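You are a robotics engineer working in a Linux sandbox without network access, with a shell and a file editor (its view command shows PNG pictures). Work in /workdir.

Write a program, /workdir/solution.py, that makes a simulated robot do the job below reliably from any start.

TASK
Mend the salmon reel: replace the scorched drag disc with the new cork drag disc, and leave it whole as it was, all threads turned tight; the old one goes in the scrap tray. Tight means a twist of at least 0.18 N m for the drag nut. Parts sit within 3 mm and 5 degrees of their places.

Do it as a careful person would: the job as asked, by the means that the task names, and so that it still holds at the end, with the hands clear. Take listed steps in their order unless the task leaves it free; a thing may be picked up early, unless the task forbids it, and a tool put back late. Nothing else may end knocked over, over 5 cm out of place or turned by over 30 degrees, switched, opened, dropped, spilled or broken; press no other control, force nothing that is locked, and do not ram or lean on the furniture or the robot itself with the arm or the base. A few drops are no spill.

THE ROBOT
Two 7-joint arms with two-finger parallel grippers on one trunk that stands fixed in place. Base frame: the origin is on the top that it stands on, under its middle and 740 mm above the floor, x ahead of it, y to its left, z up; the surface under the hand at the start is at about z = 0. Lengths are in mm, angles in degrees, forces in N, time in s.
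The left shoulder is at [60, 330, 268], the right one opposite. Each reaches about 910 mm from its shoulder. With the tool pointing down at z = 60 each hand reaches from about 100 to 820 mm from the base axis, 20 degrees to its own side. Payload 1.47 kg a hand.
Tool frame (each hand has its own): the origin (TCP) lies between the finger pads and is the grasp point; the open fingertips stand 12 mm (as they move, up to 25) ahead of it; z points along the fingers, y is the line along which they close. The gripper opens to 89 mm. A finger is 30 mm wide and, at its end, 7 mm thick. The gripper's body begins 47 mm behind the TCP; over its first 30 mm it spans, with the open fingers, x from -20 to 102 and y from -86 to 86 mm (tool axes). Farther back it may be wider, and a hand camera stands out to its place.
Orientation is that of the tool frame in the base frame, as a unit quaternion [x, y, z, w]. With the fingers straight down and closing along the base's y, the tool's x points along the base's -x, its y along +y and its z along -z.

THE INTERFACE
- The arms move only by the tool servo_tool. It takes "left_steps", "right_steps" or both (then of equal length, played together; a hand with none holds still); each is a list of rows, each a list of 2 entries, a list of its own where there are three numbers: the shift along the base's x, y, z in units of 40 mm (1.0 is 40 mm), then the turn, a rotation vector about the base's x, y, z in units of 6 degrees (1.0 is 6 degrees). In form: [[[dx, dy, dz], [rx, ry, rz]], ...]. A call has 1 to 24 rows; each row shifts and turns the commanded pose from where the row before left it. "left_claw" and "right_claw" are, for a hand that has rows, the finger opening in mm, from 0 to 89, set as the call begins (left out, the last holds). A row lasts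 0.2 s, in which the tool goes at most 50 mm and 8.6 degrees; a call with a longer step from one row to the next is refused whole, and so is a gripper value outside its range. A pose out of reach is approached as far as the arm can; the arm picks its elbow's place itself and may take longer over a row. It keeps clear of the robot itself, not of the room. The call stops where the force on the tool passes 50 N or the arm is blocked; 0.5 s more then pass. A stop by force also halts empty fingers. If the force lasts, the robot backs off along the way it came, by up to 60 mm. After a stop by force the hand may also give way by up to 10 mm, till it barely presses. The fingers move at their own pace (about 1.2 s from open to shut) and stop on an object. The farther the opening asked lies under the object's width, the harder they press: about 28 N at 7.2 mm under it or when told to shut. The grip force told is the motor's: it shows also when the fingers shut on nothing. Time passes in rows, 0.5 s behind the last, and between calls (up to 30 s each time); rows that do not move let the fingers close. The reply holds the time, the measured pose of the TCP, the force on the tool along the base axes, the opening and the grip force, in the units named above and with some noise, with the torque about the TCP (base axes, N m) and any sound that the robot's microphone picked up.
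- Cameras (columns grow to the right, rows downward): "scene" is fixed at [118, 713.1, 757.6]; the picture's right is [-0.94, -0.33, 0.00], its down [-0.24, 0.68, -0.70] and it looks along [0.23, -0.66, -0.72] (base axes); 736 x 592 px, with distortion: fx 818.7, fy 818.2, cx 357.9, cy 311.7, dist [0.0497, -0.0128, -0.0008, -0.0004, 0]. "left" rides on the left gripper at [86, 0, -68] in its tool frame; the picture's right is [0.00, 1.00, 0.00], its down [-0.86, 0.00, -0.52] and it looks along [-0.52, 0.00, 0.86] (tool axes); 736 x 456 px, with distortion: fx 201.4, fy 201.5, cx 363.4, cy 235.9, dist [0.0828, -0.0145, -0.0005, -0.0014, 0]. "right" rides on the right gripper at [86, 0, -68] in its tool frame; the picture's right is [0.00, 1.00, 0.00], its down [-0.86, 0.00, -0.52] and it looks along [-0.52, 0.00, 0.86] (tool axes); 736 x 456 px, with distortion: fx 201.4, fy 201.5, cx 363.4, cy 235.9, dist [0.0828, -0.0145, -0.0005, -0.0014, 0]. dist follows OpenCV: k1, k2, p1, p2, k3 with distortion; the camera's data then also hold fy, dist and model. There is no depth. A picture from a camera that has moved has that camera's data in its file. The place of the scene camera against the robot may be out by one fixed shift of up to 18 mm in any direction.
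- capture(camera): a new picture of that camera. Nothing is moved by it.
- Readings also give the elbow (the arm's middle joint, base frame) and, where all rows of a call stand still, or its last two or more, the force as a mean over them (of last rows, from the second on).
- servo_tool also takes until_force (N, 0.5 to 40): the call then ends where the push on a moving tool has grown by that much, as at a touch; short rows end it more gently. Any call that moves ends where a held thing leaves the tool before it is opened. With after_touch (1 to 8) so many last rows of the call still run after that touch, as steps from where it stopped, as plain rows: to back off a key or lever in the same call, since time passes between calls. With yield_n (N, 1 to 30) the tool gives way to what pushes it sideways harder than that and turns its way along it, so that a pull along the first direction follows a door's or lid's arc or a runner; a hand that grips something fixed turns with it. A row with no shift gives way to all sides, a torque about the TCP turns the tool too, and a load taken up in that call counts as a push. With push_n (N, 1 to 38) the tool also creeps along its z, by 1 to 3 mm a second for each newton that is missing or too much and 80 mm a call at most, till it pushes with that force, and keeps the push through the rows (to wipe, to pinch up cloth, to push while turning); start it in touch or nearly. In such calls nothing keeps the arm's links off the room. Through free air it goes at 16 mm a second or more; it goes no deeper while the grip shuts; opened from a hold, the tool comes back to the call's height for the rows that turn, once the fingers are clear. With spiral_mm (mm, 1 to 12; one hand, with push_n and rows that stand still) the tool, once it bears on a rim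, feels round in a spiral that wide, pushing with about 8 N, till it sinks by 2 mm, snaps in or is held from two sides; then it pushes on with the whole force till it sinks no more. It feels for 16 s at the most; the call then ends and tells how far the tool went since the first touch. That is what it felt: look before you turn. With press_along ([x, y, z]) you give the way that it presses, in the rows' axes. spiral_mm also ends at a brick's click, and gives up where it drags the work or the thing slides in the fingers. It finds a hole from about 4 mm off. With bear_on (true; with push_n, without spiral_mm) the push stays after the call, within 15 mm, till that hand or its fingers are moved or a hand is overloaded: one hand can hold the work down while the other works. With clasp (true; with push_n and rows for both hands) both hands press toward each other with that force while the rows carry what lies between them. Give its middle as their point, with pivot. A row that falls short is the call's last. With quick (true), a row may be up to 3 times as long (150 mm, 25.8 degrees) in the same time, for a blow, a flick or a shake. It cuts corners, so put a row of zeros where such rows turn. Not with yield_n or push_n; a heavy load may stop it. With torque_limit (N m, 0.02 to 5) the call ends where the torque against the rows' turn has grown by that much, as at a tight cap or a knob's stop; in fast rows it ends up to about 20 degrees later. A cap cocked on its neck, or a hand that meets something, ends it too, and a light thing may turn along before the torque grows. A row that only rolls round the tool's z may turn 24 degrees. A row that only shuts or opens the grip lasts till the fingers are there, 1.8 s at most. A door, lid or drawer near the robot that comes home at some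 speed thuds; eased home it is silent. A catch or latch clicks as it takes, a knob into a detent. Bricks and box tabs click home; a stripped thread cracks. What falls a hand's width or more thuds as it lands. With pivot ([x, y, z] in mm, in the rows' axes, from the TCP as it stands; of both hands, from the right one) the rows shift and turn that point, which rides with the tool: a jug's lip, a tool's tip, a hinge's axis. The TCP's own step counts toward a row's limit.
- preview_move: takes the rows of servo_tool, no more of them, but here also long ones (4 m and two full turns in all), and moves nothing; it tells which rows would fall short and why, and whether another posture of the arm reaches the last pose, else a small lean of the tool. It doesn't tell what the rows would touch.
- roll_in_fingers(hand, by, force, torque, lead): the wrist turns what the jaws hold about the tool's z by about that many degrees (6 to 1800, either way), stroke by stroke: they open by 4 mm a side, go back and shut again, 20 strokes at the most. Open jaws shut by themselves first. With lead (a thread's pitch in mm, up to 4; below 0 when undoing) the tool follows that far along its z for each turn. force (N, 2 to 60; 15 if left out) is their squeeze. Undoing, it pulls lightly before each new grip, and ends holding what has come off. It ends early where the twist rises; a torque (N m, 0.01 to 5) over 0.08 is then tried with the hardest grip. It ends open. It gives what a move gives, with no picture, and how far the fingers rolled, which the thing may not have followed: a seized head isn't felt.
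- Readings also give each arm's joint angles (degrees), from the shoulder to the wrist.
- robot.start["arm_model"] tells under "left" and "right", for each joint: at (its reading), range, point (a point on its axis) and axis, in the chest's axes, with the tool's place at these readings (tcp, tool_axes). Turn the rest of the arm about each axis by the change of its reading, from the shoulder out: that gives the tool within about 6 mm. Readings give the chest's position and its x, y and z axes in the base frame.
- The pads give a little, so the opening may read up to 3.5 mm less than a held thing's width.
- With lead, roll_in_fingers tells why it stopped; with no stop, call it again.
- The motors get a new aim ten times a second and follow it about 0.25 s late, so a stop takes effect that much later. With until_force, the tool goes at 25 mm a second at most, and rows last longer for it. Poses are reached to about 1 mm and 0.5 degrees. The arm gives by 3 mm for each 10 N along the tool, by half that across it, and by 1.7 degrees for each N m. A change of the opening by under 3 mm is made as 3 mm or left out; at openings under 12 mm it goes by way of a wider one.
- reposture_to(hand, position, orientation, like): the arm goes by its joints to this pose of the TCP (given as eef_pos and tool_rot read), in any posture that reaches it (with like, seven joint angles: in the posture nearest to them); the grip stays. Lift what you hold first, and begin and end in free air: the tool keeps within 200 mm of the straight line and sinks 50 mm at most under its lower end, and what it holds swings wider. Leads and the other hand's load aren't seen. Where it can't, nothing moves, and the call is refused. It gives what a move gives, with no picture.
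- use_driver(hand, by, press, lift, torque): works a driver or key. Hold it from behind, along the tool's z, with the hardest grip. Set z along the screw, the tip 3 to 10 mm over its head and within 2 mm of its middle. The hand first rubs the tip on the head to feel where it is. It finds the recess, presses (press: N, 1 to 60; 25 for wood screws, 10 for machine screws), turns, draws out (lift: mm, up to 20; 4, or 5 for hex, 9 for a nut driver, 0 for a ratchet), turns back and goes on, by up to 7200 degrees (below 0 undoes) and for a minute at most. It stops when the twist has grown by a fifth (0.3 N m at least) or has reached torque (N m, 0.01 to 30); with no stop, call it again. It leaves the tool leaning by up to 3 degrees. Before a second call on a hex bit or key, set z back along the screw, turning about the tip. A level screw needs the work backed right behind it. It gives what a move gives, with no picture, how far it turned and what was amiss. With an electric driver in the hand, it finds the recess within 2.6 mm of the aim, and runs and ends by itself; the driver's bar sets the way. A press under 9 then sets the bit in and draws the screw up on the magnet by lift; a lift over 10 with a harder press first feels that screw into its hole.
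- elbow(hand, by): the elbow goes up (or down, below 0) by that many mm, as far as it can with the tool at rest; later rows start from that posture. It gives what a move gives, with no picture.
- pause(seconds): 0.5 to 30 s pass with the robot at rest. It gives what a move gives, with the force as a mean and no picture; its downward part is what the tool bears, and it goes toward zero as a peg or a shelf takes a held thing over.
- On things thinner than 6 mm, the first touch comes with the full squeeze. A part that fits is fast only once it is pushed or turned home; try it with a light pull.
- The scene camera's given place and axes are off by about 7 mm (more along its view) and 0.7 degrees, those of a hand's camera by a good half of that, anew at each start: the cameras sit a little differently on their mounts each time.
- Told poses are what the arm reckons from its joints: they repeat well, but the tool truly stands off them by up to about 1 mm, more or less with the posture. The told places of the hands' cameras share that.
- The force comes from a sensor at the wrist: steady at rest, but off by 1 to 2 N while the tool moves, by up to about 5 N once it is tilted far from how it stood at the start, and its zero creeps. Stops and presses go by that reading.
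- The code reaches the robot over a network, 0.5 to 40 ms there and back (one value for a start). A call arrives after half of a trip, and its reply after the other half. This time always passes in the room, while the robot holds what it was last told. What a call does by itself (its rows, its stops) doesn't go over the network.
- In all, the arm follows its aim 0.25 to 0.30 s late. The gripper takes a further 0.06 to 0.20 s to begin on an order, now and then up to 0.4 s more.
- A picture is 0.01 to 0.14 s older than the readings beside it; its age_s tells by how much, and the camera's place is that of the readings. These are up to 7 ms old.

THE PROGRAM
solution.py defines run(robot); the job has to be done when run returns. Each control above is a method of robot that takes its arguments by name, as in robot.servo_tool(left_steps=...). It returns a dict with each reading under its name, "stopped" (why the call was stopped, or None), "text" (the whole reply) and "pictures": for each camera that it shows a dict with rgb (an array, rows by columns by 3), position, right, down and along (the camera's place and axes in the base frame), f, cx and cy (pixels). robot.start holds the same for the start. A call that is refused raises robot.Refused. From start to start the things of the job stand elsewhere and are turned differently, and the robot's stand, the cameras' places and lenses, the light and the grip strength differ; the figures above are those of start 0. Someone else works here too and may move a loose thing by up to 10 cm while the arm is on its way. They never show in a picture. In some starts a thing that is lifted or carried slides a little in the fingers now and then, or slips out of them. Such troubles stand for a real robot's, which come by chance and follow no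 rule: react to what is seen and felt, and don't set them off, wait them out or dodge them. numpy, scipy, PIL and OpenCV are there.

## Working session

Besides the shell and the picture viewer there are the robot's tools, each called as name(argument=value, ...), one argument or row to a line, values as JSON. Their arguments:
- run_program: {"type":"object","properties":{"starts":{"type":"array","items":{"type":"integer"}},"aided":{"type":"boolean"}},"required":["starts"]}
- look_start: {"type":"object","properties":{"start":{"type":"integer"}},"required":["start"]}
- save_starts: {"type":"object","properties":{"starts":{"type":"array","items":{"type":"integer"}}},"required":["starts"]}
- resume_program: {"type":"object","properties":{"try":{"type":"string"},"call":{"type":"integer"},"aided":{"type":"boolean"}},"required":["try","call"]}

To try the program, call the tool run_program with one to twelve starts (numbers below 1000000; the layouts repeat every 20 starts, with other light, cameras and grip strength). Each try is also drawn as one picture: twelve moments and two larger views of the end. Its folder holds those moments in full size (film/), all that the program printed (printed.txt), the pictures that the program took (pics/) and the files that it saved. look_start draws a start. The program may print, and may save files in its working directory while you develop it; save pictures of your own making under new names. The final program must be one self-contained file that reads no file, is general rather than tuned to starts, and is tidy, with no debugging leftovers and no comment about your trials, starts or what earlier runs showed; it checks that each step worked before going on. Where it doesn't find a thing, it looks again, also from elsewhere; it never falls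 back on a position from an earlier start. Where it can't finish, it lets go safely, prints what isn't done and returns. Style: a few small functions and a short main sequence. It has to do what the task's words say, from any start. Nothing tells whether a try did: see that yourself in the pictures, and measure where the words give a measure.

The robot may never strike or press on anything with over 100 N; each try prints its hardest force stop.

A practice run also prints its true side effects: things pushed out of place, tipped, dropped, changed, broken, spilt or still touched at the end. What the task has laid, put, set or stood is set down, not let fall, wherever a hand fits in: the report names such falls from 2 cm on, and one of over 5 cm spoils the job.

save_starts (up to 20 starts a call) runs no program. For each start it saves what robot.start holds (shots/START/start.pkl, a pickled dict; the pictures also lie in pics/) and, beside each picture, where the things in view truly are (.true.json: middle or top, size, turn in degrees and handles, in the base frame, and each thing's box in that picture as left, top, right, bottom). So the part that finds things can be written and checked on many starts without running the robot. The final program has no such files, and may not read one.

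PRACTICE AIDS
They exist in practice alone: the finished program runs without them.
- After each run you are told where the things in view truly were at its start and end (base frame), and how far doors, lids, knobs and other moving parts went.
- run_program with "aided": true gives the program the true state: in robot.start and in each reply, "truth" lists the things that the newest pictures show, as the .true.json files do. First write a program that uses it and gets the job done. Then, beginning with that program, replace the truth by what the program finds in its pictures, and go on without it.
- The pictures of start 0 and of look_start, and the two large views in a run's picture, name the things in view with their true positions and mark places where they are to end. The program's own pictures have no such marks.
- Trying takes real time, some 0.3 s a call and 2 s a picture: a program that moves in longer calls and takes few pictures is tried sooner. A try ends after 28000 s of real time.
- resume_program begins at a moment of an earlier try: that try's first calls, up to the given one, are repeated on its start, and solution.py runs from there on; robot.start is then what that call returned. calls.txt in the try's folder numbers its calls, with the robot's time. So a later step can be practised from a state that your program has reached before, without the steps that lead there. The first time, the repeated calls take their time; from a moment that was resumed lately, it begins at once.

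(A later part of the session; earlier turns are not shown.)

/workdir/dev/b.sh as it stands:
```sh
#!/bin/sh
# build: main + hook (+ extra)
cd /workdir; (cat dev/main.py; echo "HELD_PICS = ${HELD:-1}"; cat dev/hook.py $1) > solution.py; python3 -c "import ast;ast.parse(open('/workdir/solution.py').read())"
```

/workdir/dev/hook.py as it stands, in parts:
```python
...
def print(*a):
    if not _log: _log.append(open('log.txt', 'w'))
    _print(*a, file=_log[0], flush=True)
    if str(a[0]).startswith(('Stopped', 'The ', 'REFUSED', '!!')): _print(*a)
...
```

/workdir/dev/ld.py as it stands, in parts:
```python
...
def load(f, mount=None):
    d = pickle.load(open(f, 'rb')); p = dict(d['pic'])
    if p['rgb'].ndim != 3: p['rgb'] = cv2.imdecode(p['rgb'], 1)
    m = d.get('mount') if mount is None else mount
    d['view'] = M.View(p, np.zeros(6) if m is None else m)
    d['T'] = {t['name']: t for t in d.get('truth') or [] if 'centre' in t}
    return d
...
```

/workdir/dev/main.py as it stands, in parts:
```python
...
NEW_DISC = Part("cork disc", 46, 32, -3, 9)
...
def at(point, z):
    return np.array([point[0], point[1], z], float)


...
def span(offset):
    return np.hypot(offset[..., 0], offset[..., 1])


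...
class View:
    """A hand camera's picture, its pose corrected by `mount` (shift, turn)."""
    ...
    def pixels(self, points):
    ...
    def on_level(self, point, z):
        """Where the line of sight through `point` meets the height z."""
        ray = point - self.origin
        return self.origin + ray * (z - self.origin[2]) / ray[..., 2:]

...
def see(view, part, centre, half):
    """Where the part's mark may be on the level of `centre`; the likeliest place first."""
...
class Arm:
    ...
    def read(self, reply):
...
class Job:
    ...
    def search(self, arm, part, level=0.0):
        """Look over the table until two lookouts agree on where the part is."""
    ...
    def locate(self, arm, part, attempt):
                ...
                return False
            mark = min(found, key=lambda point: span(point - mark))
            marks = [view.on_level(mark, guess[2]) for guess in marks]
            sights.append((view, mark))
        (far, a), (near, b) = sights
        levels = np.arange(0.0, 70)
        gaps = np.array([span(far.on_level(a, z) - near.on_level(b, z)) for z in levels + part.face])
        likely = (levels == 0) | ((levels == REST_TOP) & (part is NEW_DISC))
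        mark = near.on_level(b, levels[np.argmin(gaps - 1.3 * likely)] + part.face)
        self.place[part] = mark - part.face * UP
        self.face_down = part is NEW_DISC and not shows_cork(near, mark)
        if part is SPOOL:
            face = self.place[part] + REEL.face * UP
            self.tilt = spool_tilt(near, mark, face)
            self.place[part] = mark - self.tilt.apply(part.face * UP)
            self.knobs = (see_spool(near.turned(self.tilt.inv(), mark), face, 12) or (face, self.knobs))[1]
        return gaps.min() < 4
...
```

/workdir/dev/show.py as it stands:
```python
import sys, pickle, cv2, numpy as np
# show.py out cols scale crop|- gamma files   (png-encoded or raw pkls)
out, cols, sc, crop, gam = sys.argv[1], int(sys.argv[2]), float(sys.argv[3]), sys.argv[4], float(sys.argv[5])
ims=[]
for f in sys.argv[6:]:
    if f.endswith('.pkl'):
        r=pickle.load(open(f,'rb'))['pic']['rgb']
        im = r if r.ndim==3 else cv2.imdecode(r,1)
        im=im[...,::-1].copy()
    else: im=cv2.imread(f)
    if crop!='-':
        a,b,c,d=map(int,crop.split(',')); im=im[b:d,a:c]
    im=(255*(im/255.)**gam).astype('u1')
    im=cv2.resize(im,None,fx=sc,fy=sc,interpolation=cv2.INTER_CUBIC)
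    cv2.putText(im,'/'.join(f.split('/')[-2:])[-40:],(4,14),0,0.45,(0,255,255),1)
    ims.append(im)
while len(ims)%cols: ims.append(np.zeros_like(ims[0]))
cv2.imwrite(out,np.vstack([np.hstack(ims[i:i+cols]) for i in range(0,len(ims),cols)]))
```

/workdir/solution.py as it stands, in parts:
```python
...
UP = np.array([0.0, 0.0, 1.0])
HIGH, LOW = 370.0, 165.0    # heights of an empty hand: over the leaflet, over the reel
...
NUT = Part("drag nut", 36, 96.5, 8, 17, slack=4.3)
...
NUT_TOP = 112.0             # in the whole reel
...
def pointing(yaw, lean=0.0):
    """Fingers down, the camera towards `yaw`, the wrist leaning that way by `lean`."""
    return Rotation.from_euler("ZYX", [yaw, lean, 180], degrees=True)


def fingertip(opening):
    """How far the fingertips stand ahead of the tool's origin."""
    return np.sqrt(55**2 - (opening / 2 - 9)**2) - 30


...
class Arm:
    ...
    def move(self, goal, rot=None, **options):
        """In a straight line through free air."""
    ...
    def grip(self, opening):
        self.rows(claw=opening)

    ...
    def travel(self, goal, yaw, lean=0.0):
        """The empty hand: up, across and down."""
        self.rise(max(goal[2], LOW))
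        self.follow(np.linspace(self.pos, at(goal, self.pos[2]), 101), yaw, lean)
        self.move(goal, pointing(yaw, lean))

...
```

```bash
cd /workdir && cat dev/ld.py; cat dev/mk.py | head -30; python3 dev/show.py dev/o.png 2 1.0 - 1 runs/048_start114/292_l_locate.pkl runs/048_start114/297_l_locate.pkl; ls -la dev/M.py
```

```text
import sys, pickle, glob, cv2, numpy as np, importlib.util
spec = importlib.util.spec_from_file_location('M', '/workdir/dev/main.py'); M = importlib.util.module_from_spec(spec); sys.modules['M']=M; spec.loader.exec_module(M)
np.set_printoptions(suppress=True, precision=1, linewidth=200)
def load(f, mount=None):
    d = pickle.load(open(f, 'rb')); p = dict(d['pic'])
    if p['rgb'].ndim != 3: p['rgb'] = cv2.imdecode(p['rgb'], 1)
    m = d.get('mount') if mount is None else mount
    d['view'] = M.View(p, np.zeros(6) if m is None else m)
    d['T'] = {t['name']: t for t in d.get('truth') or [] if 'centre' in t}
    return d
def top(view, c, half, cell, gam=0.6):
    im = (np.exp(view.colours(M.grid(np.array(c, float), half, cell))) - 8).clip(0, 255)
    return (255 * (im[::-1, ::-1, ::-1] / 255) ** gam).astype('u1').copy()
# mk.py RUN CALL 'code' : build a resumable program that restores the job's state from a log
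import sys,re,subprocess
run,call,code=sys.argv[1],int(sys.argv[2]),sys.argv[3]
L=[]
for l in open(f'/workdir/runs/{run}/log.txt'):
    m=re.match(r'\s*(\d+) ',l)
    if m and int(m[1])>call: break
    L.append(l)
cal=[eval(l.split('calibrate')[1].replace('np.float64','')) for l in L if '== calibrate' in l]
pl={}
for l in L:
    m=re.search(r"== search \('(.*?)', array\((.*?)\)",l)
    if m: pl[m[1]]=eval(m[2])
src=f'''
def run(robot):
    robot = Proxy(robot); job = Job(robot); left, right = job.left, job.right
    for arm, c in zip((left, right), {cal}): arm.mount, arm.reel = np.array(c[0]), np.array(c[1]); job.knobs = c[2]
    job.spool_yaw = job.knobs % 180
    for part in NUT, COLLAR, SPOOL, OLD_DISC: job.place[part] = at(right.reel, part.seat)
    job.place[TRAY] = np.array({pl['scrap tray']}); job.place[NEW_DISC] = np.array({pl['cork disc']})
    try:
'''+''.join('        '+l+'\n' for l in code.split('\n'))+'''    except Exception:
        print('!! ' + traceback.format_exc()[-600:])
'''
open('/workdir/dev/_x.py','w').write(src)
subprocess.run('HELD=0 /workdir/dev/b.sh dev/_x.py',shell=True)ls: cannot access 'dev/M.py': No such file or directory
```

View /workdir/dev/o.png

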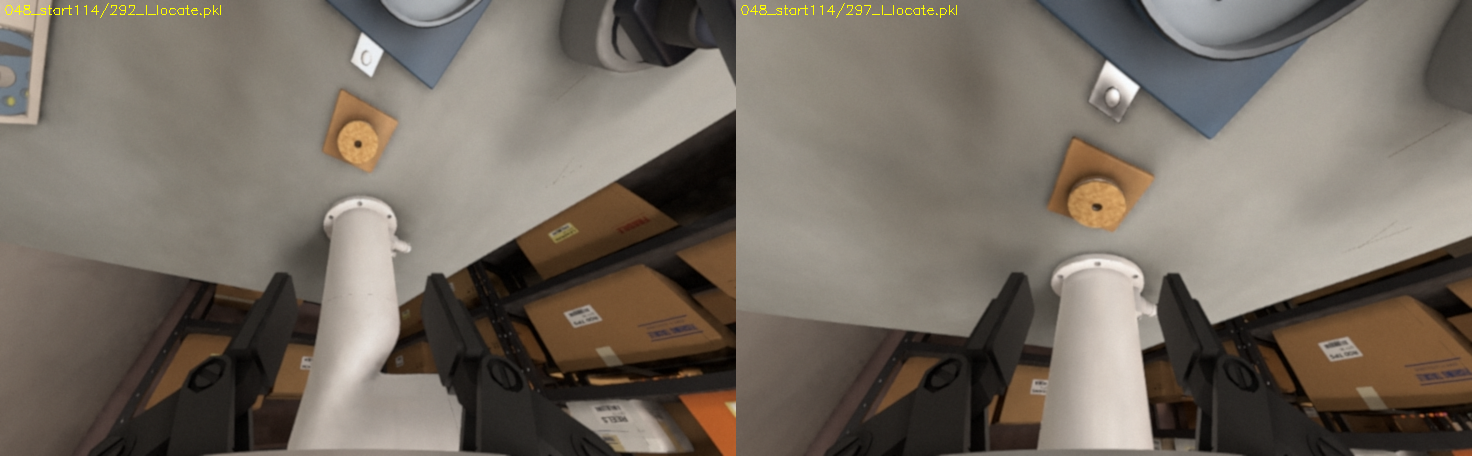

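```bash
cd /workdir && cat > dev/t16.py <<'E'
import sys; sys.path.insert(0,'dev')
from ld import *
from M import *
import re
for d in sorted(glob.glob('runs/04[78]*')):
    fs=sorted(glob.glob(d+'/*_l_locate.pkl'))[:2]
    L=[l for l in open(d+'/log.txt') if "== locate ('cork" in l]
    if not L: continue
    p=np.array(eval(re.search(r'array\((.*?)\)',L[0])[1]))
    S=[]
    for f in fs:
        v=load(f)['view']; c=at(p,22)
        m=min(see(v,NEW_DISC,c,25),key=lambda q:span(q-c)); S.append((v,m))
    lv=np.arange(0,70.)
    g=np.array([span(S[0][0].on_level(S[0][1],z)-S[1][0].on_level(S[1][1],z)) for z in lv+9])
    print(d[5:],'best',lv[g.argmin()],'gaps min/0/13',g.min().round(2),g[0].round(2),g[13].round(2),S[0][1],S[1][1])
E
python3 dev/t16.py
```

```text
047_start100 best 18.0 gaps min/0/13 0.49 4.29 1.22 [279.1 312.   22. ] [278.6 313.1  22. ]
047_start101 best 13.0 gaps min/0/13 0.62 5.34 0.62 [181.1 284.6  22. ] [181.1 284.   22. ]
047_start102 best 10.0 gaps min/0/13 0.2 4.41 1.35 [185.9 291.9  22. ] [187.3 291.7  22. ]
047_start104 best 11.0 gaps min/0/13 0.07 3.66 0.62 [119.  171.1  22. ] [119.1 170.5  22. ]
047_start105 best 12.0 gaps min/0/13 0.29 5.22 0.6 [ 96.8 210.8  22. ] [ 97.3 210.3  22. ]
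047_start106 best 11.0 gaps min/0/13 0.69 2.51 0.83 [193.2 203.3  22. ] [192.4 203.4  22. ]
047_start107 best 12.0 gaps min/0/13 0.16 4.91 0.36 [ 64.7 188.7  22. ] [ 64.9 188.4  22. ]
047_start108 best 10.0 gaps min/0/13 0.35 2.31 0.68 [230.7 157.3  22. ] [230.4 156.7  22. ]
047_start109 best 12.0 gaps min/0/13 0.56 4.35 0.62 [190.9 266.6  22. ] [191. 266.  22.]
047_start110 best 10.0 gaps min/0/13 0.36 3.33 0.91 [214.9 407.4  22. ] [215.6 408.1  22. ]
047_start111 best 11.0 gaps min/0/13 0.09 2.61 0.46 [235.  440.1  22. ] [234.9 439.7  22. ]
048_start103 best 10.0 gaps min/0/13 0.41 2.19 0.83 [113.7 107.9  22. ] [113.9 107.1  22. ]
048_start106 best 12.0 gaps min/0/13 0.36 2.56 0.43 [192.8 203.5  22. ] [192.3 203.6  22. ]
048_start108 best 13.0 gaps min/0/13 0.08 2.86 0.08 [230.7 157.6  22. ] [230.7 157.5  22. ]
048_start112 best 11.0 gaps min/0/13 0.09 4.26 0.69 [192.1 262.4  22. ] [192.7 262.   22. ]
048_start113 best 11.0 gaps min/0/13 0.28 5.73 0.92 [ 78.4 216.9  22. ] [ 78.3 216.   22. ]
048_start114 best 8.0 gaps min/0/13 0.19 3.2 1.76 [133.3 202.3  22. ] [134.1 200.7  22. ]
048_start115 best 11.0 gaps min/0/13 0.22 2.41 0.55 [256.7 279.3  22. ] [256.5 278.8  22. ]
048_start116 best 9.0 gaps min/0/13 0.4 3.12 1.37 [214.  323.6  22. ] [215.3 323.2  22. ]
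048_start117 best 13.0 gaps min/0/13 0.07 5.94 0.07 [167.1 270.7  22. ] [167.1 270.7  22. ]
048_start118 best 11.0 gaps min/0/13 0.64 5.06 1.05 [177.4 285.   22. ] [178.4 285.3  22. ]
048_start119 best 12.0 gaps min/0/13 0.14 4.86 0.35 [200.2 325.1  22. ] [200.5 325.   22. ]
048_start120 best 12.0 gaps min/0/13 0.7 2.79 0.72 [278.6 314.   22. ] [278.  313.8  22. ]
```

```bash
cd /workdir && grep -H "== locate" runs/04[78]*/log.txt | grep -v " 0\. *\]" | grep -v "cork.*13\." | cut -c1-150; awk 'length>120' dev/main.py | wc -l; python3 -m pyflakes dev/main.py 2>&1 | head
```

```text
runs/048_start114/log.txt:   == locate ('cork disc', np.True_, array([132.1, 204.3,   8. ]))
0
python3.13: No module named pyflakes
```

```bash
cd /workdir && sed -i 's/gaps - 1.3 \* likely/gaps - 1.8 * likely/' dev/main.py && grep -n "likely" dev/main.py && cp dev/main.py solution.py && python3 -c "
import ast
src=open('solution.py').read(); t=ast.parse(src)
names={n.name for n in ast.walk(t) if isinstance(n,(ast.FunctionDef,ast.ClassDef))}
import re
print([n for n in names if len(re.findall(r'\b'+n+r'\b',src))<2])
print([n for n in re.findall(r'\b[A-Z_]{3,}\b',src) if len(re.findall(r'\b'+n+r'\b',src))<2])
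print('open(' in src, 'truth' in src)
"
```

```text
572:        likely = (levels == 0) | ((levels == REST_TOP) & (part is NEW_DISC))
573:        mark = near.on_level(b, levels[np.argmin(gaps - 1.8 * likely)] + part.face)
['run']
['INTER_NEAREST', 'INTER_LINEAR', 'MORPH_TOPHAT']
False False
```

run_program(
  starts=[121,122,123,124,125,126,127,128,129,130,131,132],
)

```text
start 121: the program ran to its end; ended at 968 s after 470 calls; force stops 0; side effects: none; picture: runs/049_start121/film.png
truly, at the start (base frame, mm): cork drag disc middle [180.0, 285.0, 18.0], turned -66.0 degrees; reel spool middle [260.0, 100.0, 64.0], turned -90.0 degrees; thrust collar middle [260.0, 100.0, 84.0], turned -90.0 degrees; drag nut middle [260.0, 100.0, 101.0], turned -90.0 degrees; reel scrap top [330.0, -210.0, 4.0], turned -90.0 degrees; reel leaflet middle [538.0, 12.0, 133.0], turned -102.0 degrees; disc rest middle [180.0, 285.0, 7.0], turned -66.0 degrees; scrap tray middle [330.0, -210.0, 11.0], turned -90.0 degrees
truly, at the end (base frame, mm): cork drag disc middle [260.0, 100.0, 37.0], turned -136.0 degrees; reel spool middle [260.0, 100.0, 65.0], turned -89.0 degrees; thrust collar middle [260.0, 100.0, 84.0], turned -91.0 degrees; drag nut middle [260.0, 100.0, 101.0], turned 54.0 degrees; scorched drag disc middle [330.0, -211.0, 9.0], turned -91.0 degrees; reel scrap top [330.0, -210.0, 4.0], turned -90.0 degrees; disc rest middle [180.0, 285.0, 7.0], turned -66.0 degrees; reel leaflet middle [538.0, 12.0, 133.0], turned -102.0 degrees; scrap tray middle [330.0, -210.0, 11.0], turned -90.0 degrees
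The reel is mended.

start 122: the program ran to its end; ended at 988 s after 498 calls; force stops 0; side effects: none; picture: runs/049_start122/film.png
truly, at the start (base frame, mm): cork drag disc middle [187.0, 292.0, 18.0], turned -107.0 degrees; reel spool middle [210.0, 50.0, 64.0], turned -90.0 degrees; thrust collar middle [210.0, 50.0, 84.0], turned -90.0 degrees; drag nut middle [210.0, 50.0, 101.0], turned -90.0 degrees; reel scrap top [280.0, -260.0, 4.0], turned -90.0 degrees; reel leaflet middle [487.0, 59.0, 133.0], turned -90.0 degrees; disc rest middle [187.0, 292.0, 7.0], turned -107.0 degrees; scrap tray middle [280.0, -260.0, 11.0], turned -90.0 degrees
truly, at the end (base frame, mm): cork drag disc middle [210.0, 50.0, 37.0], turned -180.0 degrees; reel spool middle [210.0, 50.0, 65.0], turned -90.0 degrees; drag nut middle [210.0, 50.0, 101.0], turned 56.0 degrees; scorched drag disc middle [281.0, -261.0, 9.0], turned -90.0 degrees; reel scrap top [280.0, -260.0, 4.0], turned -90.0 degrees; reel leaflet middle [487.0, 59.0, 133.0], turned -90.0 degrees; disc rest middle [187.0, 292.0, 7.0], turned -107.0 degrees; scrap tray middle [280.0, -260.0, 11.0], turned -90.0 degrees
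The reel is mended.

start 123: the program ran to its end; ended at 960 s after 478 calls; force stops 0; side effects: none; picture: runs/049_start123/film.png
truly, at the start (base frame, mm): cork drag disc middle [114.0, 107.0, 18.0], turned -89.0 degrees; reel spool middle [260.0, 0.0, 64.0], turned -90.0 degrees; thrust collar middle [260.0, 0.0, 84.0], turned -90.0 degrees; drag nut middle [260.0, 0.0, 101.0], turned -90.0 degrees; reel scrap top [330.0, -310.0, 4.0], turned -90.0 degrees; reel leaflet middle [582.0, -9.0, 133.0], turned -78.0 degrees; scrap tray middle [330.0, -310.0, 11.0], turned -90.0 degrees; disc rest middle [114.0, 107.0, 7.0], turned -89.0 degrees
truly, at the end (base frame, mm): cork drag disc middle [260.0, 0.0, 37.0], turned -135.0 degrees; reel spool middle [260.0, 0.0, 65.0], turned -90.0 degrees; thrust collar middle [260.0, 0.0, 84.0], turned -90.0 degrees; drag nut middle [260.0, 0.0, 101.0], turned 52.0 degrees; scorched drag disc middle [331.0, -310.0, 9.0], turned -90.0 degrees; reel scrap top [330.0, -310.0, 4.0], turned -90.0 degrees; disc rest middle [114.0, 107.0, 7.0], turned -89.0 degrees; reel leaflet middle [582.0, -9.0, 133.0], turned -78.0 degrees; scrap tray middle [330.0, -310.0, 11.0], turned -90.0 degrees
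The reel is mended.

start 124: the program ran to its end; ended at 1014 s after 506 calls; force stops 0; side effects: none; picture: runs/049_start124/film.png
truly, at the start (base frame, mm): cork drag disc middle [118.0, 171.0, 18.0], turned -122.0 degrees; reel spool middle [160.0, -50.0, 64.0], turned -90.0 degrees; thrust collar middle [160.0, -50.0, 84.0], turned -90.0 degrees; drag nut middle [160.0, -50.0, 101.0], turned -90.0 degrees; reel scrap top [230.0, -360.0, 4.0], turned -90.0 degrees; reel leaflet middle [446.0, -10.0, 133.0], turned -81.0 degrees; scrap tray middle [230.0, -360.0, 11.0], turned -90.0 degrees
truly, at the end (base frame, mm): cork drag disc middle [160.0, -50.0, 37.0], turned -136.0 degrees; reel spool middle [160.0, -50.0, 65.0], turned -90.0 degrees; thrust collar middle [160.0, -50.0, 84.0], turned -90.0 degrees; drag nut middle [160.0, -50.0, 101.0], turned 56.0 degrees; scorched drag disc middle [231.0, -360.0, 9.0], turned 177.0 degrees; reel scrap top [230.0, -360.0, 4.0], turned -90.0 degrees; reel leaflet middle [446.0, -10.0, 133.0], turned -81.0 degrees; disc rest middle [118.0, 171.0, 7.0], turned -122.0 degrees; scrap tray middle [230.0, -360.0, 11.0], turned -90.0 degrees
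The scorched disc has slipped out of the fingers.
The reel is mended.

start 125: the program ran to its end; ended at 956 s after 476 calls; force stops 0; side effects: none; picture: runs/049_start125/film.png
truly, at the start (base frame, mm): cork drag disc middle [97.0, 211.0, 18.0], turned -59.0 degrees; reel spool middle [210.0, 50.0, 64.0], turned -90.0 degrees; thrust collar middle [210.0, 50.0, 84.0], turned -90.0 degrees; drag nut middle [210.0, 50.0, 101.0], turned -90.0 degrees; reel scrap top [280.0, -260.0, 4.0], turned -90.0 degrees; reel leaflet middle [520.0, 152.0, 133.0], turned -95.0 degrees; scrap tray middle [280.0, -260.0, 11.0], turned -90.0 degrees; disc rest middle [97.0, 211.0, 7.0], turned -59.0 degrees
truly, at the end (base frame, mm): cork drag disc middle [210.0, 50.0, 37.0], turned -76.0 degrees; reel spool middle [210.0, 50.0, 65.0], turned -89.0 degrees; thrust collar middle [210.0, 50.0, 84.0], turned -89.0 degrees; drag nut middle [210.0, 50.0, 101.0], turned 57.0 degrees; scorched drag disc middle [279.0, -260.0, 9.0], turned -91.0 degrees; reel scrap top [280.0, -260.0, 4.0], turned -90.0 degrees; disc rest middle [97.0, 211.0, 7.0], turned -59.0 degrees; reel leaflet middle [520.0, 152.0, 133.0], turned -95.0 degrees; scrap tray middle [280.0, -260.0, 11.0], turned -90.0 degrees
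The reel is mended.

start 126: the program ran to its end; ended at 999 s after 499 calls; force stops 0; side effects: none; picture: runs/049_start126/film.png
truly, at the start (base frame, mm): cork drag disc middle [193.0, 204.0, 18.0], turned -87.0 degrees; reel spool middle [160.0, 50.0, 64.0], turned -90.0 degrees; thrust collar middle [160.0, 50.0, 84.0], turned -90.0 degrees; drag nut middle [160.0, 50.0, 101.0], turned -90.0 degrees; reel scrap top [230.0, -260.0, 4.0], turned -90.0 degrees; reel leaflet middle [485.0, -56.0, 133.0], turned -99.0 degrees; disc rest middle [193.0, 204.0, 7.0], turned -87.0 degrees; scrap tray middle [230.0, -260.0, 11.0], turned -90.0 degrees
truly, at the end (base frame, mm): cork drag disc middle [160.0, 50.0, 37.0], turned -45.0 degrees; reel spool middle [160.0, 50.0, 65.0], turned -90.0 degrees; drag nut middle [160.0, 50.0, 101.0], turned 57.0 degrees; scorched drag disc middle [231.0, -261.0, 9.0], turned -89.0 degrees; reel scrap top [230.0, -260.0, 4.0], turned -90.0 degrees; disc rest middle [193.0, 204.0, 7.0], turned -87.0 degrees; reel leaflet middle [485.0, -56.0, 133.0], turned -99.0 degrees; scrap tray middle [230.0, -260.0, 11.0], turned -90.0 degrees
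The reel is mended.

start 127: the program ran to its end; ended at 1030 s after 515 calls; force stops 0; side effects: none; picture: runs/049_start127/film.png
truly, at the start (base frame, mm): cork drag disc middle [65.0, 188.0, 18.0], turned -60.0 degrees; reel spool middle [210.0, 0.0, 64.0], turned -90.0 degrees; thrust collar middle [210.0, 0.0, 84.0], turned -90.0 degrees; drag nut middle [210.0, 0.0, 101.0], turned -90.0 degrees; reel scrap top [280.0, -310.0, 4.0], turned -90.0 degrees; reel leaflet middle [512.0, 48.0, 133.0], turned -106.0 degrees; scrap tray middle [280.0, -310.0, 11.0], turned -90.0 degrees
truly, at the end (base frame, mm): cork drag disc middle [210.0, 0.0, 37.0], turned -63.0 degrees; reel spool middle [210.0, 0.0, 65.0], turned -90.0 degrees; thrust collar middle [210.0, 0.0, 84.0], turned -112.0 degrees; drag nut middle [210.0, 0.0, 101.0], turned 57.0 degrees; scorched drag disc middle [282.0, -312.0, 9.0], turned -77.0 degrees; reel scrap top [280.0, -310.0, 4.0], turned -90.0 degrees; reel leaflet middle [512.0, 48.0, 133.0], turned -106.0 degrees; disc rest middle [65.0, 188.0, 7.0], turned -60.0 degrees; scrap tray middle [280.0, -310.0, 11.0], turned -90.0 degrees
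The scorched disc has slipped out of the fingers.
The reel is mended.

start 128: the program ran to its end; ended at 995 s after 481 calls; force stops 0; side effects: none; picture: runs/049_start128/film.png
truly, at the start (base frame, mm): cork drag disc middle [231.0, 158.0, 18.0], turned -78.0 degrees; reel spool middle [210.0, -50.0, 64.0], turned -90.0 degrees; thrust collar middle [210.0, -50.0, 84.0], turned -90.0 degrees; drag nut middle [210.0, -50.0, 101.0], turned -90.0 degrees; reel scrap top [280.0, -360.0, 4.0], turned -90.0 degrees; reel leaflet middle [477.0, 56.0, 133.0], turned -81.0 degrees; scrap tray middle [280.0, -360.0, 11.0], turned -90.0 degrees; disc rest middle [231.0, 158.0, 7.0], turned -78.0 degrees
truly, at the end (base frame, mm): cork drag disc middle [210.0, -50.0, 37.0], turned -77.0 degrees; reel spool middle [210.0, -50.0, 65.0], turned -90.0 degrees; thrust collar middle [210.0, -50.0, 84.0], turned -91.0 degrees; drag nut middle [210.0, -50.0, 101.0], turned 52.0 degrees; scorched drag disc middle [280.0, -361.0, 9.0], turned -90.0 degrees; reel scrap top [281.0, -360.0, 4.0], turned -90.0 degrees; disc rest middle [231.0, 158.0, 7.0], turned -78.0 degrees; reel leaflet middle [477.0, 56.0, 133.0], turned -81.0 degrees; scrap tray middle [281.0, -360.0, 11.0], turned -90.0 degrees
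The reel is mended.

start 129: the program ran to its end; ended at 1009 s after 503 calls; force stops 0; side effects: none; picture: runs/049_start129/film.png
truly, at the start (base frame, mm): cork drag disc middle [190.0, 267.0, 18.0], turned -60.0 degrees; reel spool middle [260.0, 0.0, 64.0], turned -90.0 degrees; thrust collar middle [260.0, 0.0, 84.0], turned -90.0 degrees; drag nut middle [260.0, 0.0, 101.0], turned -90.0 degrees; reel scrap top [330.0, -310.0, 4.0], turned -90.0 degrees; reel leaflet middle [541.0, 3.0, 133.0], turned -83.0 degrees; scrap tray middle [330.0, -310.0, 11.0], turned -90.0 degrees; disc rest middle [190.0, 267.0, 7.0], turned -60.0 degrees
truly, at the end (base frame, mm): cork drag disc middle [260.0, 0.0, 37.0], turned -127.0 degrees; reel spool middle [260.0, 0.0, 65.0], turned -90.0 degrees; drag nut middle [260.0, 0.0, 101.0], turned 65.0 degrees; scorched drag disc middle [331.0, -311.0, 9.0], turned -77.0 degrees; reel scrap top [330.0, -310.0, 4.0], turned -90.0 degrees; reel leaflet middle [541.0, 3.0, 133.0], turned -83.0 degrees; disc rest middle [190.0, 267.0, 7.0], turned -60.0 degrees; scrap tray middle [330.0, -310.0, 11.0], turned -90.0 degrees
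The thrust collar has slipped out of the fingers.
The reel is mended.

start 130: the program ran to its end; ended at 999 s after 494 calls; force stops 0; side effects: none; picture: runs/049_start130/film.png
truly, at the start (base frame, mm): cork drag disc middle [215.0, 408.0, 18.0], turned -114.0 degrees; reel spool middle [160.0, 150.0, 64.0], turned -90.0 degrees; drag nut middle [160.0, 150.0, 101.0], turned -90.0 degrees; reel scrap top [230.0, -160.0, 4.0], turned -90.0 degrees; reel leaflet middle [479.0, 127.0, 133.0], turned -80.0 degrees; scrap tray middle [230.0, -160.0, 11.0], turned -90.0 degrees; disc rest middle [215.0, 408.0, 7.0], turned -114.0 degrees
truly, at the end (base frame, mm): cork drag disc middle [160.0, 150.0, 37.0], turned 130.0 degrees; reel spool middle [160.0, 150.0, 65.0], turned -90.0 degrees; drag nut middle [160.0, 150.0, 101.0], turned 46.0 degrees; scorched drag disc middle [229.0, -160.0, 9.0], turned -88.0 degrees; reel scrap top [230.0, -160.0, 4.0], turned -90.0 degrees; reel leaflet middle [479.0, 127.0, 133.0], turned -80.0 degrees; disc rest middle [215.0, 408.0, 7.0], turned -114.0 degrees; scrap tray middle [230.0, -160.0, 11.0], turned -90.0 degrees
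The reel is mended.

start 131: the program ran to its end; ended at 1004 s after 493 calls; force stops 0; side effects: none; picture: runs/049_start131/film.png
truly, at the start (base frame, mm): cork drag disc middle [235.0, 441.0, 18.0], turned -104.0 degrees; reel spool middle [160.0, 150.0, 64.0], turned -90.0 degrees; thrust collar middle [160.0, 150.0, 84.0], turned -90.0 degrees; drag nut middle [160.0, 150.0, 101.0], turned -90.0 degrees; reel scrap top [230.0, -160.0, 4.0], turned -90.0 degrees; reel leaflet middle [399.0, 216.0, 133.0], turned -89.0 degrees; disc rest middle [235.0, 441.0, 7.0], turned -104.0 degrees; scrap tray middle [230.0, -160.0, 11.0], turned -90.0 degrees
truly, at the end (base frame, mm): cork drag disc middle [160.0, 150.0, 37.0], turned -105.0 degrees; reel spool middle [160.0, 150.0, 65.0], turned -90.0 degrees; thrust collar middle [160.0, 150.0, 84.0], turned -67.0 degrees; drag nut middle [160.0, 150.0, 101.0], turned 77.0 degrees; scorched drag disc middle [229.0, -160.0, 9.0], turned -99.0 degrees; reel scrap top [230.0, -160.0, 4.0], turned -90.0 degrees; reel leaflet middle [399.0, 216.0, 133.0], turned -89.0 degrees; disc rest middle [235.0, 441.0, 7.0], turned -104.0 degrees; scrap tray middle [230.0, -160.0, 11.0], turned -90.0 degrees
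The reel is mended.

start 132: the program ran to its end; ended at 978 s after 490 calls; force stops 0; side effects: none; picture: runs/049_start132/film.png
truly, at the start (base frame, mm): cork drag disc middle [193.0, 263.0, 18.0], turned -87.0 degrees; reel spool middle [260.0, 0.0, 64.0], turned -90.0 degrees; thrust collar middle [260.0, 0.0, 84.0], turned -90.0 degrees; drag nut middle [260.0, 0.0, 101.0], turned -90.0 degrees; reel scrap top [330.0, -310.0, 4.0], turned -90.0 degrees; reel leaflet middle [565.0, 115.0, 133.0], turned -101.0 degrees; scrap tray middle [330.0, -310.0, 11.0], turned -90.0 degrees; disc rest middle [193.0, 263.0, 7.0], turned -87.0 degrees
truly, at the end (base frame, mm): cork drag disc middle [260.0, 0.0, 37.0], turned -150.0 degrees; reel spool middle [260.0, 0.0, 65.0], turned -90.0 degrees; drag nut middle [260.0, 0.0, 101.0], turned 53.0 degrees; scorched drag disc middle [331.0, -310.0, 9.0], turned -91.0 degrees; reel scrap top [330.0, -310.0, 4.0], turned -90.0 degrees; reel leaflet middle [565.0, 115.0, 133.0], turned -101.0 degrees; disc rest middle [193.0, 263.0, 7.0], turned -87.0 degrees; scrap tray middle [330.0, -310.0, 11.0], turned -90.0 degrees
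The reel is mended.
```

```bash
cd /workdir && cmp solution.py dev/main.py && cmp solution.py runs/049_start129/solution.py && echo same; ls runs/049_start129 runs/049_start129/film; ls runs/049_start129/pics | tail -5; tail -25 runs/049_start129/calls.txt; for d in runs/049*; do echo $d: $(cat $d/printed.txt); done
```

```text
same
runs/049_start129:
calls.txt
film
film.png
pics
printed.txt
solution.py

runs/049_start129/film:
00_0s.png
01_35s.png
02_72s.png
03_110s.png
04_154s.png
05_215s.png
06_268s.png
07_427s.png
08_612s.png
09_756s.png
10_887s.png
11_1009s.png
427_right.png
450_right.json
450_right.png
455_right.json
455_right.png
479 968.3 s servo_tool
480 975.0 s servo_tool
481 976.6 s servo_tool
482 978.8 s servo_tool
483 979.7 s elbow
484 980.4 s servo_tool
485 981.8 s servo_tool
486 988.3 s servo_tool
487 989.5 s servo_tool
488 991.5 s servo_tool
489 992.3 s elbow
490 993.1 s servo_tool
491 994.5 s servo_tool
492 995.5 s servo_tool
493 996.4 s servo_tool
494 997.4 s servo_tool
495 998.4 s servo_tool
496 999.3 s servo_tool
497 1000.3 s servo_tool
498 1001.3 s servo_tool
499 1002.4 s servo_tool
500 1003.2 s servo_tool
501 1004.6 s servo_tool
502 1008.0 s servo_tool
503 1009.4 s servo_tool
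runs/049_start121: The reel is mended.
runs/049_start122: The reel is mended.
runs/049_start123: The reel is mended.
runs/049_start124: The scorched disc has slipped out of the fingers. The reel is mended.
runs/049_start125: The reel is mended.
runs/049_start126: The reel is mended.
runs/049_start127: The scorched disc has slipped out of the fingers. The reel is mended.
runs/049_start128: The reel is mended.
runs/049_start129: The thrust collar has slipped out of the fingers. The reel is mended.
runs/049_start130: The reel is mended.
runs/049_start131: The reel is mended.
runs/049_start132: The reel is mended.
```

View /workdir/runs/049_start129/film.png

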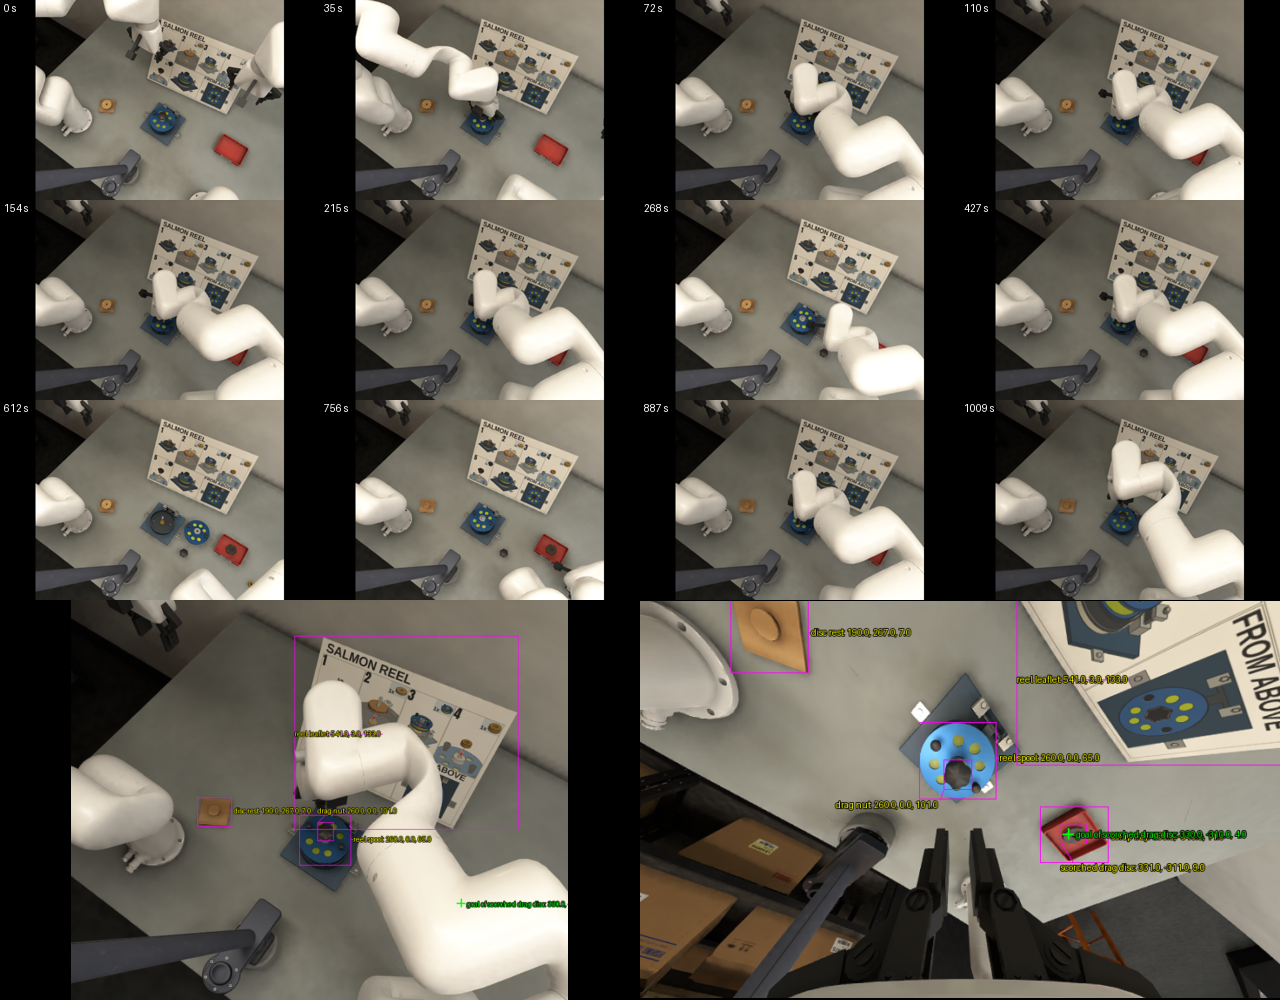

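```bash
cd /workdir && python3 - <<'E'
import cv2,glob,numpy as np
ims=[]
for d in sorted(glob.glob('runs/049*')):
    im=cv2.imread(sorted(glob.glob(d+'/film/11_*'))[0])
    g=(255*(im/255.)**0.7).astype('u1')
    g=cv2.resize(g,(480,int(480*im.shape[0]/im.shape[1])),interpolation=cv2.INTER_AREA)
    cv2.putText(g,d[-3:],(4,20),0,0.7,(0,255,255),2); ims.append(g)
print(im.shape)
cv2.imwrite('dev/ends.png',np.vstack([np.hstack(ims[i:i+4]) for i in (0,4,8)]))
E
ls runs/049_start129/pics | grep png | tail -12
```

```text
(400, 640, 3)
323_left.png
346_left.png
358_right.png
363_right.png
373_right.png
378_right.png
404_right.png
409_right.png
422_right.png
427_right.png
450_right.png
455_right.png
```

View /workdir/dev/ends.png

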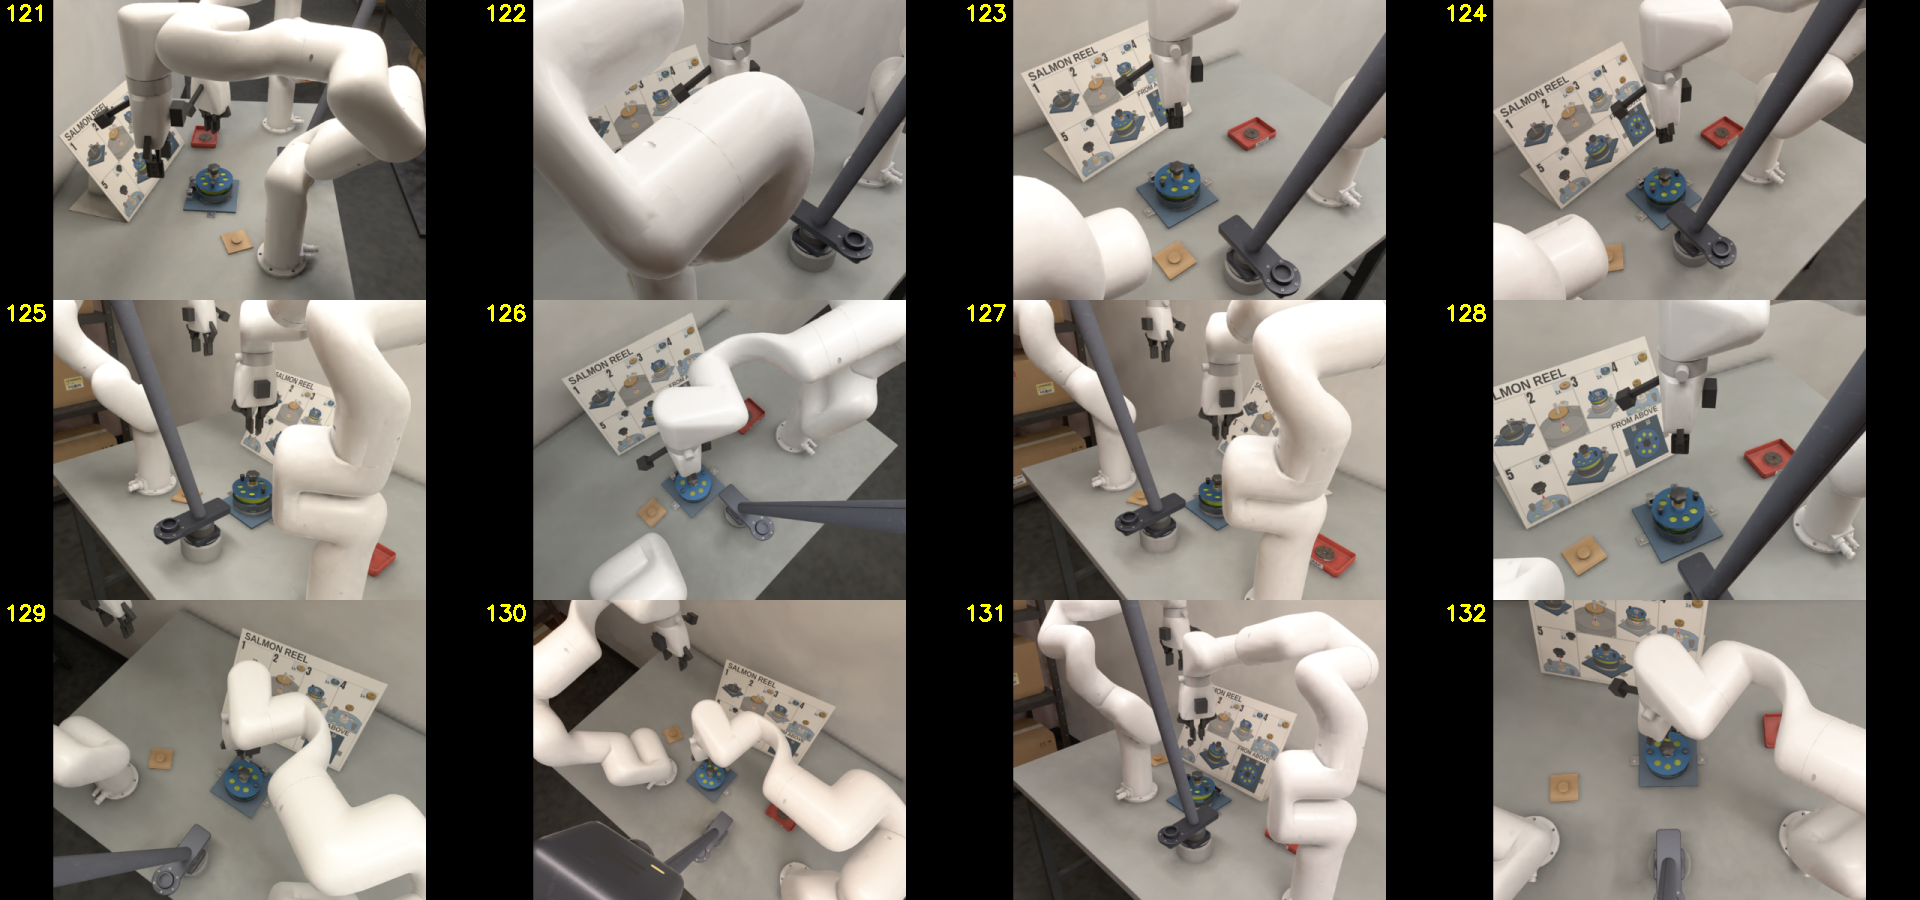

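```bash
cd /workdir && cat runs/049_start129/pics/450_right.json | head -c 700; echo; python3 - <<'E'
import cv2,glob,json,numpy as np,sys
sys.path.insert(0,'dev')
from ld import M
reel={122:(210,50),126:(160,50),129:(260,0),130:(160,150),132:(260,0)}
rows=[]
for s,(x,y) in reel.items():
    row=[]
    fs=sorted(glob.glob(f'runs/049_start{s}/pics/*_right.png'))
    for f in (fs[-4],fs[-2],fs[-1]):
        j=json.load(open(f[:-3]+'json')); im=cv2.imread(f)
        p={k:np.array(v) if isinstance(v,list) else v for k,v in j.items()}
        u,v=M.View(p,np.zeros(6)).pixels(np.array([x,y,84.]))
        c=cv2.getRectSubPix(im,(90,90),(float(np.clip(u,0,735)),float(np.clip(v,0,455))))
        c=cv2.resize((255*(c/255.)**0.7).astype('u1'),None,fx=3.5,fy=3.5,interpolation=cv2.INTER_CUBIC)
        cv2.putText(c,f'{s} {f[-13:-10]}',(4,20),0,0.6,(0,255,255),2); row.append(c)
    rows.append(np.vstack(row))
cv2.imwrite('dev/o.png',np.hstack(rows))
E
```

```text
{"position": [200.5, -63.9, 285.1], "right": [1.0, -0.0016, 0.0032], "down": [-0.0031, -0.8517, 0.5241], "along": [0.0019, -0.5241, -0.8517], "f": 201.4, "cx": 363.4, "cy": 235.9, "fy": 201.5, "dist": [0.0828, -0.0145, -0.0005, -0.0014, 0], "model": "radial", "age_s": 0.02}
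```

View /workdir/dev/o.png

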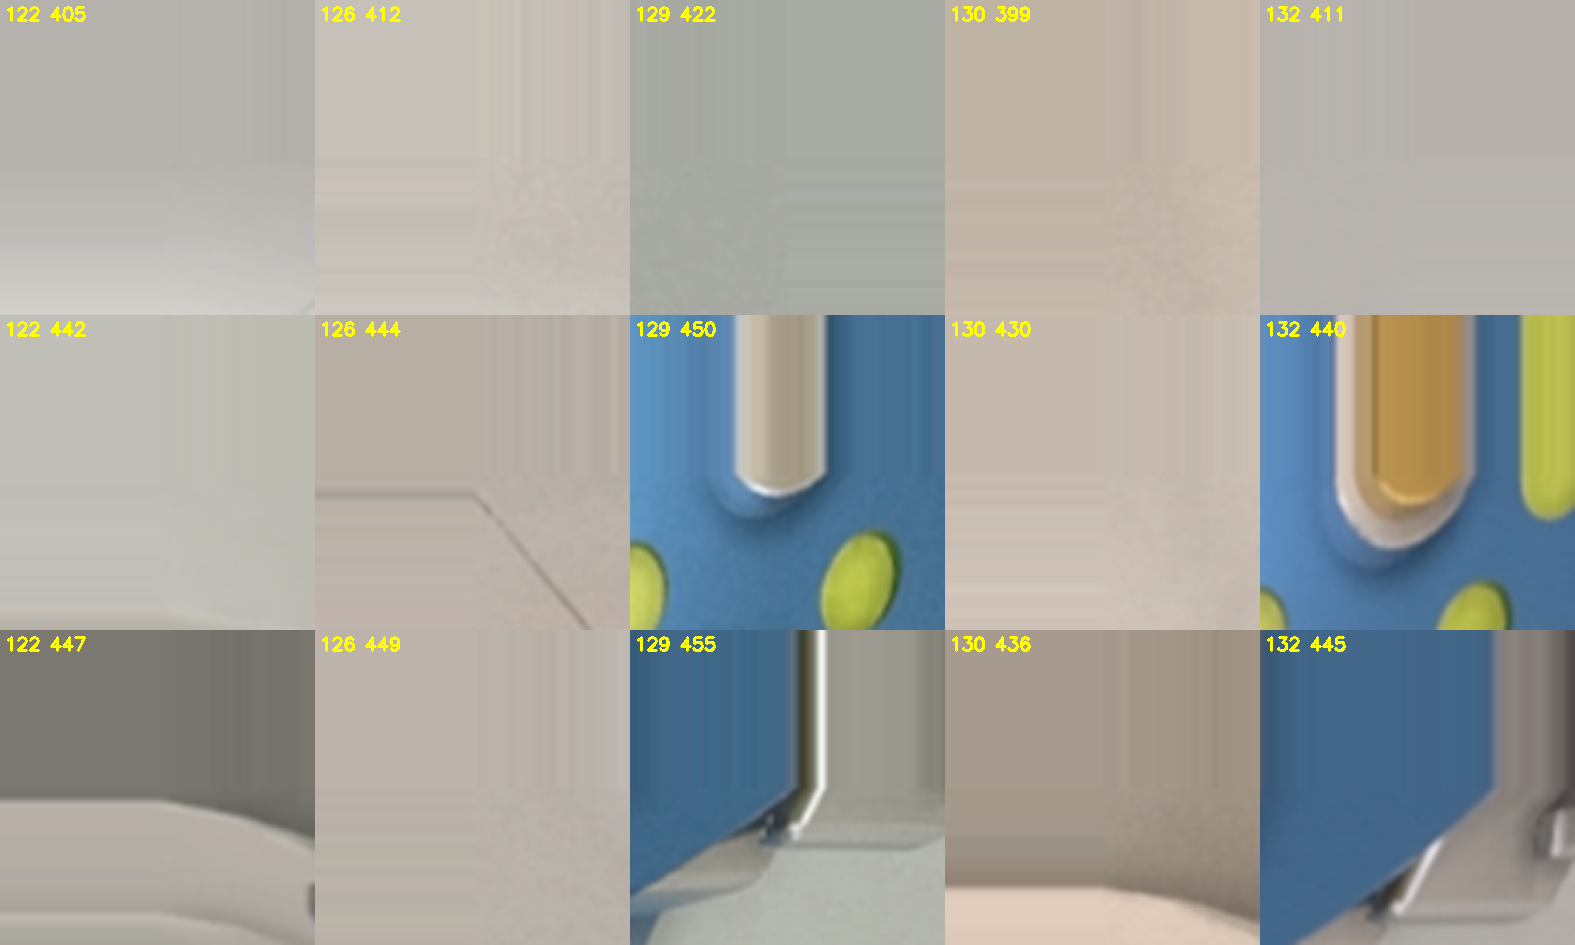

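```bash
cd /workdir && cp solution.py dev/final.py && cat > dev/inspect_end.py <<'E'


def run(robot):
    arm = Arm(robot, "right")
    arm.reel = at(arm.pos, 0)
    arm.travel(arm.reel + [0, -100, 150], -90)
    arm.rows(rest=1, claw=60)
    reply = robot.capture(camera="right")
    view = View(reply["pictures"]["right"], np.zeros(6))
    u, v = view.pixels(at(arm.reel, 84))
    cv2.imwrite("side.png", cv2.getRectSubPix(reply["pictures"]["right"]["rgb"][..., ::-1].copy(), (130, 130), (float(u), float(v))))
    print([(t["name"], t["centre"], t["tilt"]) for t in reply["truth"] if "centre" in t and "leaflet" not in t["name"]])
    arm.travel(at(arm.reel, LOW), 0)
    arm.move(at(arm.reel, NUT_TOP - 11 + fingertip(NUT.width)), pointing(0), claw=52)
    arm.grip(24)
    twists = []
    for _ in range(8):
        arm.rows(turn=2 * UP, rest=1)
        twists.append(arm.twist)
    print("undoing twists", twists)
E
cat dev/final.py dev/inspect_end.py > solution.py; for s in 122 126 129 130; do tail -1 runs/049_start$s/calls.txt; done
```

```text
498 988.5 s servo_tool
499 998.7 s servo_tool
503 1009.4 s servo_tool
494 999.1 s servo_tool
```

resume_program(
  try="049_start129",
  call=503,
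  aided=true,
)

```text
start 129: the program ran to its end; ended at 1031 s after 20 calls; force stops 0; side effects: reel knob is still touched; picture: runs/050_start129/film.png
truly, at the start (base frame, mm): cork drag disc middle [190.0, 267.0, 18.0], turned -60.0 degrees; reel spool middle [260.0, 0.0, 64.0], turned -90.0 degrees; thrust collar middle [260.0, 0.0, 84.0], turned -90.0 degrees; drag nut middle [260.0, 0.0, 101.0], turned -90.0 degrees; reel scrap top [330.0, -310.0, 4.0], turned -90.0 degrees; reel leaflet middle [541.0, 3.0, 133.0], turned -83.0 degrees; scrap tray middle [330.0, -310.0, 11.0], turned -90.0 degrees; disc rest middle [190.0, 267.0, 7.0], turned -60.0 degrees
truly, at the end (base frame, mm): cork drag disc middle [260.0, 0.0, 37.0], turned -127.0 degrees; reel spool middle [260.0, 0.0, 65.0], turned -90.0 degrees; thrust collar middle [260.0, 0.0, 84.0], turned -113.0 degrees; drag nut middle [260.0, 0.0, 101.0], turned 66.0 degrees; scorched drag disc middle [331.0, -311.0, 9.0], turned -77.0 degrees; reel scrap top [330.0, -310.0, 4.0], turned -90.0 degrees; reel leaflet middle [541.0, 3.0, 133.0], turned -83.0 degrees; disc rest middle [190.0, 267.0, 7.0], turned -60.0 degrees; scrap tray middle [330.0, -310.0, 11.0], turned -90.0 degrees
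[('cork drag disc', [260.0, 0.0, 37.0], 0), ('reel spool', [260.0, 0.0, 65.0], 0), ('thrust collar', [260.0, 0.0, 84.0], 0), ('drag nut', [260.0, 0.0, 101.0], 0), ('scrap tray', [330.0, -310.0, 11.0], 0), ('disc rest', [190.0, 267.0, 7.0], 0)]
undoing twists [-0.33, -0.36, -0.41, -0.38, -0.33, -0.32, -0.27, -0.24]
```

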